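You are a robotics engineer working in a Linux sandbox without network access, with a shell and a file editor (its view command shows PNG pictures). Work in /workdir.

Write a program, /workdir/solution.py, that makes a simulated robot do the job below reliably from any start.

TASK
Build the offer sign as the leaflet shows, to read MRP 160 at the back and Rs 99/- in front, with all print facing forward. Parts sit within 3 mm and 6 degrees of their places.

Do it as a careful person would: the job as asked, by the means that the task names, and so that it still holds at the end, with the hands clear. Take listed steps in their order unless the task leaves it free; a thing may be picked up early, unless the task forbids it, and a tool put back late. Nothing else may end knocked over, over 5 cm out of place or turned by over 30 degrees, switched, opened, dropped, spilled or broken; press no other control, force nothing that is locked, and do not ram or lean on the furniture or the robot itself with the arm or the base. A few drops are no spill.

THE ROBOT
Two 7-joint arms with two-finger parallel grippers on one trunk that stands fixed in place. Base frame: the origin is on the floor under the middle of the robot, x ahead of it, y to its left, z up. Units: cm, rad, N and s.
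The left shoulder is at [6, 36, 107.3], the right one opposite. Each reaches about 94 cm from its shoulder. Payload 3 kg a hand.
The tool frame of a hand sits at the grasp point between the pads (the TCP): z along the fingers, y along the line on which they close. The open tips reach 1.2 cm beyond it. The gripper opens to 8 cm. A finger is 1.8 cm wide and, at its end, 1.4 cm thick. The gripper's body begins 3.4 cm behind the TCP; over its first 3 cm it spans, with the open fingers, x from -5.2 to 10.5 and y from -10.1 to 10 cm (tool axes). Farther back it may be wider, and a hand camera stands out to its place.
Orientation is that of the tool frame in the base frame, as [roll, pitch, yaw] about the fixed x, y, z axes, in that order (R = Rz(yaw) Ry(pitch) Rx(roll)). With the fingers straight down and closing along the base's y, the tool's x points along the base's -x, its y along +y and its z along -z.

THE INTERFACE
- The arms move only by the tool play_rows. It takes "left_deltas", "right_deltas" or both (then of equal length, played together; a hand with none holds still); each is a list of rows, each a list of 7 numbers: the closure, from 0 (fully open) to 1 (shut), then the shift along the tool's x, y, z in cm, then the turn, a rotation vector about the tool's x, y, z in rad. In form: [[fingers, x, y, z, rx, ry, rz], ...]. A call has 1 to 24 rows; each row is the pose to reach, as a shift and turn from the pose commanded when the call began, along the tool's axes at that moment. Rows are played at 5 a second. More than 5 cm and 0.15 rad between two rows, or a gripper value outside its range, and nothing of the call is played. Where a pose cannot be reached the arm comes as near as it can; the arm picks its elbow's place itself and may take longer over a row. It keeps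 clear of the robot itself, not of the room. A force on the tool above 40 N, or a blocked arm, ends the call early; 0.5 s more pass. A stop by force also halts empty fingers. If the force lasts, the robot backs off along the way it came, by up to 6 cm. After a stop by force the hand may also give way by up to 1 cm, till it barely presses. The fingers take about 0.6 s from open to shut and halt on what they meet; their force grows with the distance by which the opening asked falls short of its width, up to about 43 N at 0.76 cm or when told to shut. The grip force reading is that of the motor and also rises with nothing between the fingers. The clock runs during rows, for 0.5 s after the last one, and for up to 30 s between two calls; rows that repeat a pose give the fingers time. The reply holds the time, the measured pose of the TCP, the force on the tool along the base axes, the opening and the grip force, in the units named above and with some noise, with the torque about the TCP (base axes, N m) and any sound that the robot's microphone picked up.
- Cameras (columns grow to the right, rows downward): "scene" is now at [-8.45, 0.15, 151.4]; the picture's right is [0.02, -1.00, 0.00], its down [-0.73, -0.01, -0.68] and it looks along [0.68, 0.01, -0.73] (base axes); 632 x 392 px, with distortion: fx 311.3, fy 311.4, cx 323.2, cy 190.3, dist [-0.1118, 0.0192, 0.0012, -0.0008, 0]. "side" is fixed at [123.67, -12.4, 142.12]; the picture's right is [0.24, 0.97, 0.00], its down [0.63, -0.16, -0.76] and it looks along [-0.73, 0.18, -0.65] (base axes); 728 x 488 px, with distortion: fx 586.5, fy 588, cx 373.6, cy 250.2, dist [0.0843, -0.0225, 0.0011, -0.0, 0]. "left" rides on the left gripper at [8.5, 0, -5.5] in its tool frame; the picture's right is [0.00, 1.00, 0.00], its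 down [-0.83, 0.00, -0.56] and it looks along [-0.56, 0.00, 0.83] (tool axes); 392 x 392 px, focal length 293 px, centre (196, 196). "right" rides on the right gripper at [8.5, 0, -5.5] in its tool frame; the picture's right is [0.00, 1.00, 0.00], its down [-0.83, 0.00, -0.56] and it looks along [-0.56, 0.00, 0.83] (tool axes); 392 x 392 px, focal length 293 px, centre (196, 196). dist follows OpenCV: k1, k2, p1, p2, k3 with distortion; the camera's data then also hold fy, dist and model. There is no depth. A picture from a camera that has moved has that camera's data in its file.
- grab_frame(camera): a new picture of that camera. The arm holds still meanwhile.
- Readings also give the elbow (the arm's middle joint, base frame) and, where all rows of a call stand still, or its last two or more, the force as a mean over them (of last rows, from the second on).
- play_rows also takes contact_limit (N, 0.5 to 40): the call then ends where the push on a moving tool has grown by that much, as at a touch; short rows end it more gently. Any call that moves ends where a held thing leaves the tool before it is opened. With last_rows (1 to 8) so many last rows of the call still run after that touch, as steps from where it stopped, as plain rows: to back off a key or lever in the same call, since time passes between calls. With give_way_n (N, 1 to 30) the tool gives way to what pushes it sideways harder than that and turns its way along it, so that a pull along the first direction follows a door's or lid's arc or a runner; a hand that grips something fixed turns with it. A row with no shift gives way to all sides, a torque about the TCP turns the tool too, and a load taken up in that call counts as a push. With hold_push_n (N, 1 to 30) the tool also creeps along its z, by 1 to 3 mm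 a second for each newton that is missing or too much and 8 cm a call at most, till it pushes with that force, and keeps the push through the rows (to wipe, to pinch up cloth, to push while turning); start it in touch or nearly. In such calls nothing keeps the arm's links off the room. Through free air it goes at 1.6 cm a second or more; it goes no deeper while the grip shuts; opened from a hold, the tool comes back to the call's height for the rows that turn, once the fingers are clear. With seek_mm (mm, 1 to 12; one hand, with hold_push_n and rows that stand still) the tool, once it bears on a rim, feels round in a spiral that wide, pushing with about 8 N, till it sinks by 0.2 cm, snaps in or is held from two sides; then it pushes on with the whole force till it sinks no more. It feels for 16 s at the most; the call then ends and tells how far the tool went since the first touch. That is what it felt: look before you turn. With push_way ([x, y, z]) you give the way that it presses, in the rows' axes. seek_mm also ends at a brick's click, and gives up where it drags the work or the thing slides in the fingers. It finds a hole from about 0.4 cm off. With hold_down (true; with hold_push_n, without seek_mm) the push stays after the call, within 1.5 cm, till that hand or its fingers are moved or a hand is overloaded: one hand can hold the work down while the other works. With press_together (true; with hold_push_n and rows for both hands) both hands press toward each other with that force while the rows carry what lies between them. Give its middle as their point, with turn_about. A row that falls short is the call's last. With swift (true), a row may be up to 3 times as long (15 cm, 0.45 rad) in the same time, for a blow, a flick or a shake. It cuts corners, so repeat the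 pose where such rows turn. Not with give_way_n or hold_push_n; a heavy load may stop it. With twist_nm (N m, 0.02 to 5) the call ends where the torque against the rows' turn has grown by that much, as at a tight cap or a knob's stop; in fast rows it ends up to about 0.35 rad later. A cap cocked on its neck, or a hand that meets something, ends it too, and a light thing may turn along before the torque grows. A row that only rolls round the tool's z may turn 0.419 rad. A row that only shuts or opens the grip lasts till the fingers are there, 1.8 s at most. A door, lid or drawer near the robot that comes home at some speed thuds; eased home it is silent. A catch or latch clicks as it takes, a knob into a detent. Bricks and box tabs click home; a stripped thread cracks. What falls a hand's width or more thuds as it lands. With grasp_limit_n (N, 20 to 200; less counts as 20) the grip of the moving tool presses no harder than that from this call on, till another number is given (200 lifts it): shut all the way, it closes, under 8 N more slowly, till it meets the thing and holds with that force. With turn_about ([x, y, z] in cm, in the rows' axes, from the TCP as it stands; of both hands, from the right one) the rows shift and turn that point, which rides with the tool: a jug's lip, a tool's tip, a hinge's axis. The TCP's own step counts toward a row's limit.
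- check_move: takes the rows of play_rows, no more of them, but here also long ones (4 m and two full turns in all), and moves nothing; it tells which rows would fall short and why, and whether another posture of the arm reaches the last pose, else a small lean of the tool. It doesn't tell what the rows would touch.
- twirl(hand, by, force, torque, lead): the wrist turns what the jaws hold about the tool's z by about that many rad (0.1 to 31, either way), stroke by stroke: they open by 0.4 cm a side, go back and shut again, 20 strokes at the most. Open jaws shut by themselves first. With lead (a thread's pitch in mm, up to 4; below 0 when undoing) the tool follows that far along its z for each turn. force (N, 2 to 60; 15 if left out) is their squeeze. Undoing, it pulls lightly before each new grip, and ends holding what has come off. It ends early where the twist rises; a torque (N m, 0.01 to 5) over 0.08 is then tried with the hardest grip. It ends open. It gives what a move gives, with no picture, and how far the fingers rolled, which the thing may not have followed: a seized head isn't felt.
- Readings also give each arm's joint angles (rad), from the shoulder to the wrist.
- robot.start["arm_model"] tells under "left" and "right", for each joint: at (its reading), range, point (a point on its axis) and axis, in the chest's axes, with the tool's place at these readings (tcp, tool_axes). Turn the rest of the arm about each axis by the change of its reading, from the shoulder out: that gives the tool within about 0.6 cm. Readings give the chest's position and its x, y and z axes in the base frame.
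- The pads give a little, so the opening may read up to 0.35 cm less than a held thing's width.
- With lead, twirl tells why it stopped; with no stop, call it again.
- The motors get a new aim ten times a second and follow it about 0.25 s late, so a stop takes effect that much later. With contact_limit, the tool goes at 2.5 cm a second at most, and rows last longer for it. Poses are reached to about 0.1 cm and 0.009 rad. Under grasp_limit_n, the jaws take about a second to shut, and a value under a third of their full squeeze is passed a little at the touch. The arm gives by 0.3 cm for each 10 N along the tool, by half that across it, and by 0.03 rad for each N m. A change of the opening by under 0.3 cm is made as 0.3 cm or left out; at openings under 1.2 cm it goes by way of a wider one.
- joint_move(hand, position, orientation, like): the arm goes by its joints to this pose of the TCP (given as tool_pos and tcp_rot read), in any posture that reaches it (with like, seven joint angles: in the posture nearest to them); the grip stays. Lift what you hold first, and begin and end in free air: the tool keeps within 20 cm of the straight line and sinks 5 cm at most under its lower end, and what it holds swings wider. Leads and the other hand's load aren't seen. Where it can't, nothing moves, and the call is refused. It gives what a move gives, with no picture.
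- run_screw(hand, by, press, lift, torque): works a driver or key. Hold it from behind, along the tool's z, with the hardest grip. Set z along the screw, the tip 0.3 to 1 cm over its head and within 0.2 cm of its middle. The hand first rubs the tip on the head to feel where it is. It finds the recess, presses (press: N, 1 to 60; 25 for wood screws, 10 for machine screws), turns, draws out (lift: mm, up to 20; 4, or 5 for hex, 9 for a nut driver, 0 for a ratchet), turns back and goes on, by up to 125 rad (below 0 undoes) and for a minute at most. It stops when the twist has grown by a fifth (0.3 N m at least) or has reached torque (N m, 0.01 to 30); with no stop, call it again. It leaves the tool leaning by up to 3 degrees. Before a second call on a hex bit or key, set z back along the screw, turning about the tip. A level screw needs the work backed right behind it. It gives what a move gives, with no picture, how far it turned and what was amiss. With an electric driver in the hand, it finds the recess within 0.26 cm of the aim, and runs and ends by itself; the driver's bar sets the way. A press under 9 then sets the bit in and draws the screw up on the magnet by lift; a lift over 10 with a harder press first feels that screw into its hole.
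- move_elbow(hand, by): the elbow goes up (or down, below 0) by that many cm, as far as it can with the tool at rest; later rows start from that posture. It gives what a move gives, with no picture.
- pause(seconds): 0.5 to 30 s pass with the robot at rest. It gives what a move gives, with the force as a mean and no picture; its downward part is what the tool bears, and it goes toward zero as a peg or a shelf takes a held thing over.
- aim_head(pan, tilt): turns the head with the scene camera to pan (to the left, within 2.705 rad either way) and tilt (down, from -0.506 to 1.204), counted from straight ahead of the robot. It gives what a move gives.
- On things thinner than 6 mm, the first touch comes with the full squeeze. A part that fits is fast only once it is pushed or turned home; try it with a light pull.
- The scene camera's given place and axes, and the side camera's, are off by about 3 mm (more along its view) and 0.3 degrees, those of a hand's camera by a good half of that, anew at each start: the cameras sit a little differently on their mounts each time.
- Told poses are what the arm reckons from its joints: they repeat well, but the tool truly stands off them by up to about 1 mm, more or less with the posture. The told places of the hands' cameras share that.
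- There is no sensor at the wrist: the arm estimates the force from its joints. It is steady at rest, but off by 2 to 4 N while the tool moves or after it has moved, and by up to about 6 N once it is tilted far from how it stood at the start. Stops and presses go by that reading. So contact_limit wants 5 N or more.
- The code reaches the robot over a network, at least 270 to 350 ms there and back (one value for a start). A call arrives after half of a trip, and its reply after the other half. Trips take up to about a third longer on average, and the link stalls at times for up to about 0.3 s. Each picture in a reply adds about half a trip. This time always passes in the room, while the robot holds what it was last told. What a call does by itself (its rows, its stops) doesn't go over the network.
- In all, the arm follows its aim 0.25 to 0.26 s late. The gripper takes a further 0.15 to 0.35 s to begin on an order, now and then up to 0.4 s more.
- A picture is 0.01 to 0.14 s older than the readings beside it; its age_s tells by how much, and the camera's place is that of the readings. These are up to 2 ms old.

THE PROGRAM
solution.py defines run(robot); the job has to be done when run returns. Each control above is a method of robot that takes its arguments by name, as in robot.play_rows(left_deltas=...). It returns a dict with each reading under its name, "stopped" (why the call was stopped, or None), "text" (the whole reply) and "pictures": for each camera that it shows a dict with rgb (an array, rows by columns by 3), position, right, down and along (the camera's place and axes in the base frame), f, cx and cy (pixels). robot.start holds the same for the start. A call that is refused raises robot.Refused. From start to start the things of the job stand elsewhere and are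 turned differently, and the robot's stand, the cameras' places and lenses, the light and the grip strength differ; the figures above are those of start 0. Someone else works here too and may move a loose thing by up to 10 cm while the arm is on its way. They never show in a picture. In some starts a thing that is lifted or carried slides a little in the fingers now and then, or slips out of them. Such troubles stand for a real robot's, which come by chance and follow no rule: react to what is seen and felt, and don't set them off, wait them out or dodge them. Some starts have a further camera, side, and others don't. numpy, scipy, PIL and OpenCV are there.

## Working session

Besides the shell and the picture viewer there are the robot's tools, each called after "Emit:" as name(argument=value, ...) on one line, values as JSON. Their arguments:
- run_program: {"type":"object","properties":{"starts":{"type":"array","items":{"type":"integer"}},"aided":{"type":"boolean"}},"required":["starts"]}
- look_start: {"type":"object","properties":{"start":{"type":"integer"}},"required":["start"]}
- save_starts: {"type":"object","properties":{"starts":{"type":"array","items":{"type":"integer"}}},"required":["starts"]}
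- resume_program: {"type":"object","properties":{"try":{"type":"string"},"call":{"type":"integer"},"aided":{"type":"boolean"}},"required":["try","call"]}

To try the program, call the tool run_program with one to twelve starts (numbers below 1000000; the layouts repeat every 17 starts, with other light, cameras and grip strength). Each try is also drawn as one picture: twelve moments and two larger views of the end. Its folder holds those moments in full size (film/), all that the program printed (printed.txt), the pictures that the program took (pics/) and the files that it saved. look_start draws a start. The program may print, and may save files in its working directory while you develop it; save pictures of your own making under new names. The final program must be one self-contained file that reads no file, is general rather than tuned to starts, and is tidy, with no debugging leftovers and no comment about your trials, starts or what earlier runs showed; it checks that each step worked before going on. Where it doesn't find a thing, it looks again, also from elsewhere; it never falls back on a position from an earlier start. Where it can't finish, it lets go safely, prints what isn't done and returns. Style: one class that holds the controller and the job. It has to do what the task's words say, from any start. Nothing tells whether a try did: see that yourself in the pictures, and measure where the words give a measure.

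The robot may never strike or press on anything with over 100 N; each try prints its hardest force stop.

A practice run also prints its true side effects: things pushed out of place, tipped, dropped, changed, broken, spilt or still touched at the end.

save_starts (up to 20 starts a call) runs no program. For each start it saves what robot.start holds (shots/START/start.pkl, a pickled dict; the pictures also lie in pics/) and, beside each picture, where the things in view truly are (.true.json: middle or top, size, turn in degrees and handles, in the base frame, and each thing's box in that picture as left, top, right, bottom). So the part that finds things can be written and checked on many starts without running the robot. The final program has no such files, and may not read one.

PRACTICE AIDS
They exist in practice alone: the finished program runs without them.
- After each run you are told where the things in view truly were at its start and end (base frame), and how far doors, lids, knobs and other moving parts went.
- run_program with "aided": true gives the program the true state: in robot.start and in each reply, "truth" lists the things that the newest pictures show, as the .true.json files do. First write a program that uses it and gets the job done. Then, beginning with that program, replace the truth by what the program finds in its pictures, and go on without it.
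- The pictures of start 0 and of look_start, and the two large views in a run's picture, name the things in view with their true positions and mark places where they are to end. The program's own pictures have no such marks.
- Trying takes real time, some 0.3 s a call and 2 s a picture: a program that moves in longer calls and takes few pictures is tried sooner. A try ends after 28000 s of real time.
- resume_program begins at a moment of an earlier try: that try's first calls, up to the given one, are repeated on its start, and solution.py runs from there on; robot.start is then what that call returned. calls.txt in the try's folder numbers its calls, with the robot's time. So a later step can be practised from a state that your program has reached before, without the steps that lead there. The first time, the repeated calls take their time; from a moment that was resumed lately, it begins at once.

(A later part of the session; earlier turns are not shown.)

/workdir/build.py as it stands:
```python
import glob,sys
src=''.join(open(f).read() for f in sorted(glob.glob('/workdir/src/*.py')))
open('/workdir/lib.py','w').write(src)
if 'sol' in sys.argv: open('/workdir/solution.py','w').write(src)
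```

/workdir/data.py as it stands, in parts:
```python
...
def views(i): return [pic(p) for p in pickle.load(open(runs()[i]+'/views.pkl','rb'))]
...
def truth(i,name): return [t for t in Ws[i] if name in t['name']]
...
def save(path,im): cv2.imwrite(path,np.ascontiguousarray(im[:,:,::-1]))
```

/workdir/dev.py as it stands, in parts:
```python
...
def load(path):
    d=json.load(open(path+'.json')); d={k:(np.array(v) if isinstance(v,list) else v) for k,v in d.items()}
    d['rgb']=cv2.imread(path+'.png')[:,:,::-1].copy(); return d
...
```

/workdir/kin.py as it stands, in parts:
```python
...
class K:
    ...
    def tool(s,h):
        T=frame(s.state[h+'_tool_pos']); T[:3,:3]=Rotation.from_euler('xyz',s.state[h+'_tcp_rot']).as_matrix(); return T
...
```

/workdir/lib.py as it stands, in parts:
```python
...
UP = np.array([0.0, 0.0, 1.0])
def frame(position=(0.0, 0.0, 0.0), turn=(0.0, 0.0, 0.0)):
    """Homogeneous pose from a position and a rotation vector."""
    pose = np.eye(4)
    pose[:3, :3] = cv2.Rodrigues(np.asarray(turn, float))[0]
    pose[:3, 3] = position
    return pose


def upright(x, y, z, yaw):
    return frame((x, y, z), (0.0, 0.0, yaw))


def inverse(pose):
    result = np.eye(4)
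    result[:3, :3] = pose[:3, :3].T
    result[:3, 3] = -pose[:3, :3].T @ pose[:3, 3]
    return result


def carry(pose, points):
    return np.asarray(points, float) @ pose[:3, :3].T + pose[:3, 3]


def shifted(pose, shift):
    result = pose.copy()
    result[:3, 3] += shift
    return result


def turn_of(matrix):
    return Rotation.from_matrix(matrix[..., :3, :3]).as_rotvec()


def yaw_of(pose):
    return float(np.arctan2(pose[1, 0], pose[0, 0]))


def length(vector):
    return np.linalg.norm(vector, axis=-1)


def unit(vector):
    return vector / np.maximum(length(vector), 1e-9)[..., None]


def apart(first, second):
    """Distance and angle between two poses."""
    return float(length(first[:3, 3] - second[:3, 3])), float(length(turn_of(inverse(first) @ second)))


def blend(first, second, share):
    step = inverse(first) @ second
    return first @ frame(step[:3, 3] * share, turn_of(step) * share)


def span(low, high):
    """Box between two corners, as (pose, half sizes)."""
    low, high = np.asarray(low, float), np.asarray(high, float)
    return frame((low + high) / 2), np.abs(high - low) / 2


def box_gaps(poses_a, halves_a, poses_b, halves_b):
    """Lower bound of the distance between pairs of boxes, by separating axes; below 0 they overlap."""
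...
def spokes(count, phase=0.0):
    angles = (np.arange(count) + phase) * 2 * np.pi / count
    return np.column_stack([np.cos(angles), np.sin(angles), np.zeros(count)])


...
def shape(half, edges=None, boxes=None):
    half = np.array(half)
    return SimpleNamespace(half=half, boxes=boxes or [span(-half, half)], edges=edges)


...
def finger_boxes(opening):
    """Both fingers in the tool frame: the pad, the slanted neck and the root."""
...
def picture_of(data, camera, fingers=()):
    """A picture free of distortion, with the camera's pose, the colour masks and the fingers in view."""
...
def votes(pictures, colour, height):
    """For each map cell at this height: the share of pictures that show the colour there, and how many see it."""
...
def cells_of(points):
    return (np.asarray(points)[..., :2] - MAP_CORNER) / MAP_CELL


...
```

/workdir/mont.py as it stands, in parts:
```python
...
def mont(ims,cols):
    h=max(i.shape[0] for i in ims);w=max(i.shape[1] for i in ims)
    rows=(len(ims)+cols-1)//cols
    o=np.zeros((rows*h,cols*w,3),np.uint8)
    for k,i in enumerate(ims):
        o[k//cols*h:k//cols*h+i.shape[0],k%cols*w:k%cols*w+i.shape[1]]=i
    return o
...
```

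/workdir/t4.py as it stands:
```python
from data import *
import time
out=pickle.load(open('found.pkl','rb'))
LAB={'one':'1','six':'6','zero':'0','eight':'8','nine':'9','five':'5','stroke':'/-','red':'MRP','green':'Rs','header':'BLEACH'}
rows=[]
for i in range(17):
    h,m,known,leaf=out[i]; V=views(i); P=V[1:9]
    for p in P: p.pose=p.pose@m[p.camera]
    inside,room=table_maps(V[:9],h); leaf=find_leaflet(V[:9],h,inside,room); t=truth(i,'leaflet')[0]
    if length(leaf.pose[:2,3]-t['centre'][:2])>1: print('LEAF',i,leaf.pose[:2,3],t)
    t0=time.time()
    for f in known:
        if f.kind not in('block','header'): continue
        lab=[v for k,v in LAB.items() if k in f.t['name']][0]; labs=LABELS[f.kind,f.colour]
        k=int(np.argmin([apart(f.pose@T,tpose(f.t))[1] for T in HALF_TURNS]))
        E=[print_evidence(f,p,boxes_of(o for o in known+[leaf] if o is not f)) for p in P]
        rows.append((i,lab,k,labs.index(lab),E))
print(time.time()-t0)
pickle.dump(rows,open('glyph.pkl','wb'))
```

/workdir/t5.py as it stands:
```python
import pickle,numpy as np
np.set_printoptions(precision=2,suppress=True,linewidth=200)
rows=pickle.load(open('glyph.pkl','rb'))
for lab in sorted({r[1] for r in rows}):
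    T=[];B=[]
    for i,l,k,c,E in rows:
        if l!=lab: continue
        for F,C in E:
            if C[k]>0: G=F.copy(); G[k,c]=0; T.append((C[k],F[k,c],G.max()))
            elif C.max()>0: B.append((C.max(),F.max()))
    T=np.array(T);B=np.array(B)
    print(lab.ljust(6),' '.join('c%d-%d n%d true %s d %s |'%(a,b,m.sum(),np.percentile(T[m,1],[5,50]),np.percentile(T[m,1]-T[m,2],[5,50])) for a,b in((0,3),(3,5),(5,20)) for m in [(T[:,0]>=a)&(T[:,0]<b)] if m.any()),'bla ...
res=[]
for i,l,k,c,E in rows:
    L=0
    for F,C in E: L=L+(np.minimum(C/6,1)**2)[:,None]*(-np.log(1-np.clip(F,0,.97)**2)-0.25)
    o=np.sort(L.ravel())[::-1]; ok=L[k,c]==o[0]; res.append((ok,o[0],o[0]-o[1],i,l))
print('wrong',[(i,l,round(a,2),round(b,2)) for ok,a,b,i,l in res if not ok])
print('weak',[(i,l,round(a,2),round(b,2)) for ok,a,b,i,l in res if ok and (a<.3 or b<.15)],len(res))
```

```bash
cd /workdir && tail -14 runs/009_start28/log.txt | cut -c1-420; ls runs/009_start28 runs/009_start28/film; tail -12 runs/009_start28/calls.txt | cut -c1-250
```

```text
right t 56.4 trav [ 45.5 -11.4  91. ] err [0.01 0.02 0.  ] [-0.004  0.001 -0.005] q [-1.12 -0.28  1.71  2.49  0.46  0.67  0.95] ik [0.56 0.03 0.   2.51 0.   0.6  1.27]
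REL hover yellow nine block [45.5, -11.4, 76.3] -41.0 0 in tool [ 0.   -0.04 14.69] open 3.16 0.1
REL near yellow nine block [45.5, -11.4, 76.3] -41.0 0 in tool [-0.04 -0.06  6.69] open 3.16 0.0
REL down yellow nine block [45.5, -11.4, 76.3] -41.0 0 in tool [-0.02 -0.03  1.67] open 3.16 0.1
REL shut yellow nine block [45.6, -11.3, 76.3] -41.0 0 in tool [-0.01  0.12  1.71] open 1.72 39.9
REL lift yellow nine block [45.5, -11.3, 89.2] -41.0 0 in tool [0.02 0.02 1.8 ] open 1.72 40.0
right t 67.6 trav [57.8  2.1 91. ] err [ 0.02 -0.05 -0.06] [-0.004 -0.002 -0.002] q [-1.8  -0.64  2.35  1.82  0.56  0.92  0.29] ik [0.63 0.47 0.   1.85 0.   0.82 0.63]
REL carry yellow nine block [57.8, 2.1, 89.3] 0.0 0 in tool [-0.    0.04  1.69] open 1.72 40.5
right t 71.6 trav [ 45.5 -11.4  91. ] err [-0.05 -0.02  0.02] [ 0.001 -0.004 -0.   ] q [-1.13 -0.22  1.72  2.5   0.37  0.64  1.01] ik [0.56 0.03 0.   2.51 0.   0.6  1.27]
REL back yellow nine block [45.5, -11.4, 89.3] -41.0 0 in tool [-0.02  0.04  1.72] open 1.72 39.8
   >> play_rows ['stops so far: 1, the hardest at 40 N', 'stopped in row 3 (right hand): the force on the tool passed its limit at 40 N (the readings are from after the stop); the commanded pose is now the measured one']
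   >> play_rows ['stops so far: 1, the hardest at 40 N']
   >> play_rows ['stops so far: 1, the hardest at 40 N']
REL left yellow nine block [45.5, -11.3, 76.3] -41.0 0 in tool [ 0.08  0.07 14.65] open 3.22 0.1
runs/009_start28:
calls.txt
film
film.png
log.txt
pics
printed.txt
solution.py
views.pkl

runs/009_start28/film:
00_0s.png
01_7s.png
02_9s.png
03_24s.png
04_29s.png
05_35s.png
06_43s.png
07_51s.png
08_56s.png
09_69s.png
10_75s.png
11_79s.png
31 61.1 s play_rows
32 63.1 s play_rows
33 65.1 s play_rows
34 65.5 s grab_frame
35 67.6 s play_rows
36 67.9 s grab_frame
37 69.4 s pause
38 71.6 s play_rows
39 73.3 s play_rows
40 75.0 s play_rows
41 76.4 s play_rows
42 78.4 s play_rows
```

```bash
cd /workdir
cat > src/d_arm.py <<'E'


CAMERA_PLACE, CAMERA_DIP = np.array([8.5, 0.0, -5.5]), np.radians(55.8)
HAND_BOXES = [span((-2.7, -10.1, -11.5), (2.7, 10.1, -3.4)), span((-5.2, -1.7, -8.3), (-2.7, 1.7, -4.3)),
              span((7.3, -2.1, -8.5), (10.7, 2.1, -4.8)), span((2.7, -2.1, -10.0), (8.0, 2.1, -6.3)),
              span((-5.5, -9.0, -17.0), (5.5, 9.0, -11.5)), span((-5.0, -5.0, -28.0), (5.0, 5.0, -17.0))]
LINK_RADIUS = 6.5


def pointing(position, yaw, pitch=0.0):
    """Tool pose with the fingers down, the camera towards yaw, and pitched about the line of closing."""
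    return upright(*position, yaw) @ frame(turn=(np.pi, 0, 0)) @ frame(turn=(0, pitch, 0))


def viewing(eye, azimuth, dip):
    """Tool pose that puts the hand's camera at the eye, looking along the azimuth and down by the dip."""
    pose = pointing((0, 0, 0), azimuth + np.pi, dip - CAMERA_DIP)
    return shifted(pose, eye - pose[:3, :3] @ CAMERA_PLACE)


def forward(model, joints):
    """Tool poses, and each joint's point and axis, for rows of joint angles."""
    turn, shift = np.tile(np.eye(3), (len(joints), 1, 1)), np.tile(model.chest, (len(joints), 1))
    points, axes = [], []
    for point, axis, angles in zip(model.points, model.axes, (joints - model.at).T[:, :, None, None]):
        points.append(turn @ point + shift)
        axes.append(turn @ axis)
        cross = np.cross(np.eye(3), axis)
        turn = turn @ (np.eye(3) + np.sin(angles) * cross + (1 - np.cos(angles)) * (cross @ cross))
        shift = points[-1] - turn @ point
    poses = np.tile(np.eye(4), (len(joints), 1, 1))
    poses[:, :3, :3], poses[:, :3, 3] = turn @ model.tool[:3, :3], turn @ model.tool[:3, 3] + shift
    return poses, np.stack(points, 1), np.stack(axes, 1)


def postures(model, poses):
    """Joint angles with the elbow up for these tool poses, and their strain: infinite where out of reach."""
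    way = poses[:, :3, 3] - model.chest - model.points[0]
    joints = np.tile([0.0, 0.3, 0.0, 2.0, 0.0, 0.9, 0.0], (len(poses), 1))
    joints[:, 0] = model.axes[0, 2] * np.arctan2(way[:, 1], way[:, 0])
    now, _, axes = forward(model, joints)
    joints[:, 6] = np.arctan2((np.cross(now[:, :3, 0], poses[:, :3, 0]) * axes[:, 6]).sum(1),
                              (now[:, :3, 0] * poses[:, :3, 0]).sum(1))
    free = [0, 1, 3, 4, 5, 6]
    for _ in range(16):
        now, points, axes = forward(model, joints)
        error = np.hstack([(poses - now)[:, :3, 3] / 30, turn_of(poses[:, :3, :3] @ now[:, :3, :3].transpose(0, 2, 1))])
        slopes = np.concatenate([np.cross(axes, now[:, None, :3, 3] - points) / 30, axes], 2)[:, free]
        step = np.linalg.solve(slopes @ slopes.transpose(0, 2, 1) + 1e-3 * np.eye(6), slopes @ error[..., None])[..., 0]
        joints[:, free] += step / np.maximum(1, np.abs(step).max(1, keepdims=True) / 0.4)
        joints[:, 3] = np.maximum(joints[:, 3], 0.58)
    low, high = model.limits.T
    middle = (low[6] + high[6]) / 2
    joints[:, 6] = (joints[:, 6] - middle + np.pi) % (2 * np.pi) + middle - np.pi
    spare = np.minimum(np.minimum(joints - low, high - joints).min(1), joints[:, 5])
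    strain = 2 * np.maximum(0.5 - spare, 0) + 2 * np.maximum(0.9 - joints[:, 3], 0)
    return joints, np.where((length(error) < 0.003) & (spare > 0.12), strain, np.inf)


def link_points(model, joints):
    """Middles of the spheres that cover the arm from the elbow to the wrist."""
    points = forward(model, joints)[1]
    return points[:, 3, None] + np.linspace(0, 1, 7)[:, None] * (points[:, 4] - points[:, 3])[:, None]


def point_gaps(points, boxes):
    """Distance from each point to each box, along a new last axis."""
    poses, halves = (np.array(column) for column in zip(*boxes))
    local = np.einsum("...kj,kji->...ki", points[..., None, :] - poses[:, :3, 3], poses[:, :3, :3])
    return length(np.maximum(np.abs(local) - halves, 0))


def swept_gaps(poses, moving, fixed, enough=2.5):
    """For each pose, the least gap between the boxes that it carries and the fixed boxes."""
    carried = poses[:, None] @ np.array([pose for pose, _ in moving])
    halves, (places, sizes) = np.array([half for _, half in moving]), (np.array(column) for column in zip(*fixed))
    row, box, other = np.nonzero(point_gaps(carried[..., :3, 3], fixed) < length(halves)[:, None] + enough)
    gaps = np.full(len(poses), float(enough))
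    if len(row):
        np.minimum.at(gaps, row, box_gaps(carried[row, box], halves[box], places[other], sizes[other]))
    return gaps


def lean_and_yaw(pose):
    """An attitude as the lean of the fingers from straight down, and the yaw before that lean."""
    axis = np.cross(-UP, pose[:3, 2])
    lean = unit(axis) * np.arctan2(length(axis), -pose[2, 2])
    return lean, yaw_of(frame(turn=-lean) @ pose)


def sweep(first, last, yaw_change, step):
    """Poses on the straight line after the first pose, with this change of yaw on the way."""
    (lean, yaw), end_lean = lean_and_yaw(first), lean_and_yaw(last)[0]
    way = last[:3, 3] - first[:3, 3]
    count = int(np.ceil(max(length(way) / step, (abs(yaw_change) + length(end_lean - lean)) / 0.13, 1e-3)))
    return [frame(first[:3, 3] + share * way, lean + share * (end_lean - lean))
            @ pointing((0, 0, 0), yaw + share * yaw_change) for share in np.arange(1, count + 1) / count]


def straight(first, last, step):
    distance, angle = apart(first, last)
    count = int(np.ceil(max(distance / step, angle / 0.13, 1e-3)))
    return [blend(first, last, share) for share in np.arange(1, count + 1) / count]


def grasps_of(part):
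    """Ways to hold a part where it rests, as (tool pose in the part's frame, width, cost)."""
    half, axes = part.shape.half, part.pose[:3, :3].T
    if part.kind == "post":
        level = spokes(24) @ axes if abs(axes[2, 2]) > 0.8 else unit(np.cross(UP, axes[2])) * np.array([[1], [-1]])
        lines = [(line, 1.2) for line in level]
    else:
        lines = [(side * axis, 2 * size) for axis, size in zip(axes, half) for side in (1, -1)
                 if abs(axis[2]) < 0.5 and size < 3.5]
    grasps = []
    for line, width in lines:
        aside = np.cross(line, axes[np.argmax(np.abs(axes[:, 2]))]) if part.kind != "post" else np.cross(line, UP)
        aside = unit(aside * np.sign(aside @ np.cross(UP, line)))
        down = np.cross(aside, line)
        level = frame(part.pose[:3, 3])
        level[:3, :3] = np.column_stack([aside, line, down])
        long, tall = np.abs(axes @ aside) @ half, np.abs(axes @ down) @ half
        if part.kind == "post":
            long, tall = (0.6, 4.75) if abs(axes[2, 2]) > 0.8 else (4.75, 0.6)
        shifts = (2.6, 0.0) if long > 8 else (0.0, long - 1.0, 1.0 - long) if long > 2 else (0.0,)
        for shift, depth, pitch in itertools.product(shifts, (0.9, 0.45, 0.0), range(-40, 61, 10)):
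            pose = level @ frame((shift, 0, depth - tall), (0, np.radians(pitch), 0))
            cost = (pitch / 20) ** 2 + abs(pitch) / 30 + 0.9 - depth + 0.6 * (shift != shifts[0]) + 0.4 * width
            grasps.append((inverse(part.pose) @ pose, width, cost))
    return grasps
E
cat > cover.py <<'E'
from data import *
from mont import mont
import sys
st=pickle.load(open('shots/0/start.pkl','rb'))
def model(h):
    m=st['arm_model'][h]; T=frame(m['tcp']); T[:3,:3]=Rotation.from_matrix(np.array(m['tool_axes']).T).as_matrix()
    return SimpleNamespace(chest=np.array(st['chest position']),points=np.array(m['point']),axes=unit(np.array(m['axis'])),at=np.array(m['at']),limits=np.array(m['range']),tool=T)
def fake(h,x,y,z,az,el):
    T=viewing(np.array([x,y,z]),np.radians(az),np.radians(el)); R=T[:3,:3]
    d=dict(rgb=np.zeros((392,392,3)),f=292.7,cx=196,cy=196,position=carry(T,CAMERA_PLACE),right=R@[0,1,0],down=R@[-.827,0,-.562],along=R@[-.562,0,.827])
    q,s=postures(model(h),T[None]); print(h,x,y,az,T[:3,3],q[0],s)
    return picture_of(d,h,[(T@a,b) for a,b in finger_boxes(8)])
old=[('right',36,-6,110,0,65),('right',46,-20,110,90,65),('right',72,-18,110,90,65),('right',78,-8,110,180,65),('left',56,10,112,0,65),('left',46,24,112,-90,65),('left',76,24,112,-90,65),('left',80,14,112,180,65)]
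new=[('right',24,-6,110,0,65),('right',38,-24,110,90,65),('right',56,-14,110,180,65),('right',52,-10,110,0,65),('right',74,-22,110,90,65),('right',84,-8,110,180,65),('left',62,12,112,0,65),('left',58,14,112,180,65),('left',40,20,112,-90,65),('left',76,24,112,-90,65),('left',88,14,112,180,65)]
ims=[]
for S in(old,new):
    P=[fake(*v) for v in S]
    for z in(78.6,):
        n=votes(P,'wood',z)[1]; im=cv2.applyColorMap((np.clip(n,0,7)*36).astype(np.uint8),cv2.COLORMAP_JET)[...,::-1].copy(); im=cv2.resize(im,None,fx=2,fy=2,interpolation=0)
        for W in Ws:
            for t in W:
                if ('block' in t['name'] and 'cis' not in t['name']) or 'sign post' in t['name']: cv2.circle(im,tuple((cells_of(t['centre'])*2).astype(int)),3,(0,0,0),-1)
        ims.append(im.transpose(1,0,2)[::-1,::-1])
save('v/a.png',mont(ims,2))
E
python3 build.py && python3 cover.py
```

```text
right 36 -6 0 [ 43.51  -6.   103.21] [ 0.64 -0.09  0.    2.25  0.11  1.11  0.59] [0.]
right 46 -20 90 [ 46.   -12.49 103.21] [ 0.58 -0.16  0.    2.34 -0.15  1.05 -0.91] [0.]
right 72 -18 90 [ 72.   -10.49 103.21] [ 0.41  0.58  0.    1.33 -0.15  1.3  -1.12] [0.]
right 78 -8 180 [ 70.49  -8.   103.21] [ 0.42  0.43  0.    1.62 -0.08  0.95 -2.68] [0.]
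left 56 10 0 [ 63.51  10.   105.21] [0.41 0.36 0.   1.61 0.07 1.33 0.39] [0.]
left 46 24 -90 [ 46.    16.49 105.21] [ 0.5  -0.24  0.    2.38 -0.16  1.09 -0.99] [0.]
left 76 24 -90 [ 76.    16.49 105.21] [ 0.31  0.65  0.    1.17 -0.16  1.37 -1.22] [0.]
left 80 14 180 [ 72.49  14.   105.21] [ 0.33  0.4   0.    1.61 -0.06  0.98 -2.78] [0.]
right 24 -6 0 [ 31.51  -6.   103.21] [ 0.82 -0.36  0.    2.54  0.13  1.08  0.75] [0.]
right 38 -24 90 [ 38.   -16.49 103.21] [ 0.6  -0.43  0.    2.61 -0.15  1.07 -0.89] [0.14]
right 56 -14 180 [ 48.49 -14.   103.21] [ 0.5  -0.22  0.    2.47 -0.11  0.76 -2.57] [0.]
right 52 -10 0 [ 59.51 -10.   103.21] [0.43 0.26 0.   1.8  0.07 1.23 0.4 ] [0.]
right 74 -22 90 [ 74.   -14.49 103.21] [ 0.34  0.6   0.    1.3  -0.16  1.3  -1.18] [0.]
right 84 -8 180 [ 76.49  -8.   103.21] [ 0.39  0.63  0.    1.3  -0.07  1.07 -2.72] [0.]
left 62 12 0 [ 69.51  12.   105.21] [0.35 0.53 0.   1.34 0.05 1.43 0.33] [0.]
left 58 14 180 [ 50.49  14.   105.21] [ 0.48 -0.2   0.    2.38 -0.1   0.81 -2.6 ] [0.]
left 40 20 -90 [ 40.    12.49 105.21] [ 0.66 -0.33  0.    2.46 -0.14  1.12 -0.85] [0.]
left 76 24 -90 [ 76.    16.49 105.21] [ 0.31  0.65  0.    1.17 -0.16  1.37 -1.22] [0.]
left 88 14 180 [ 80.49  14.   105.21] [ 0.3   0.7   0.    1.14 -0.05  1.16 -2.83] [0.]
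```

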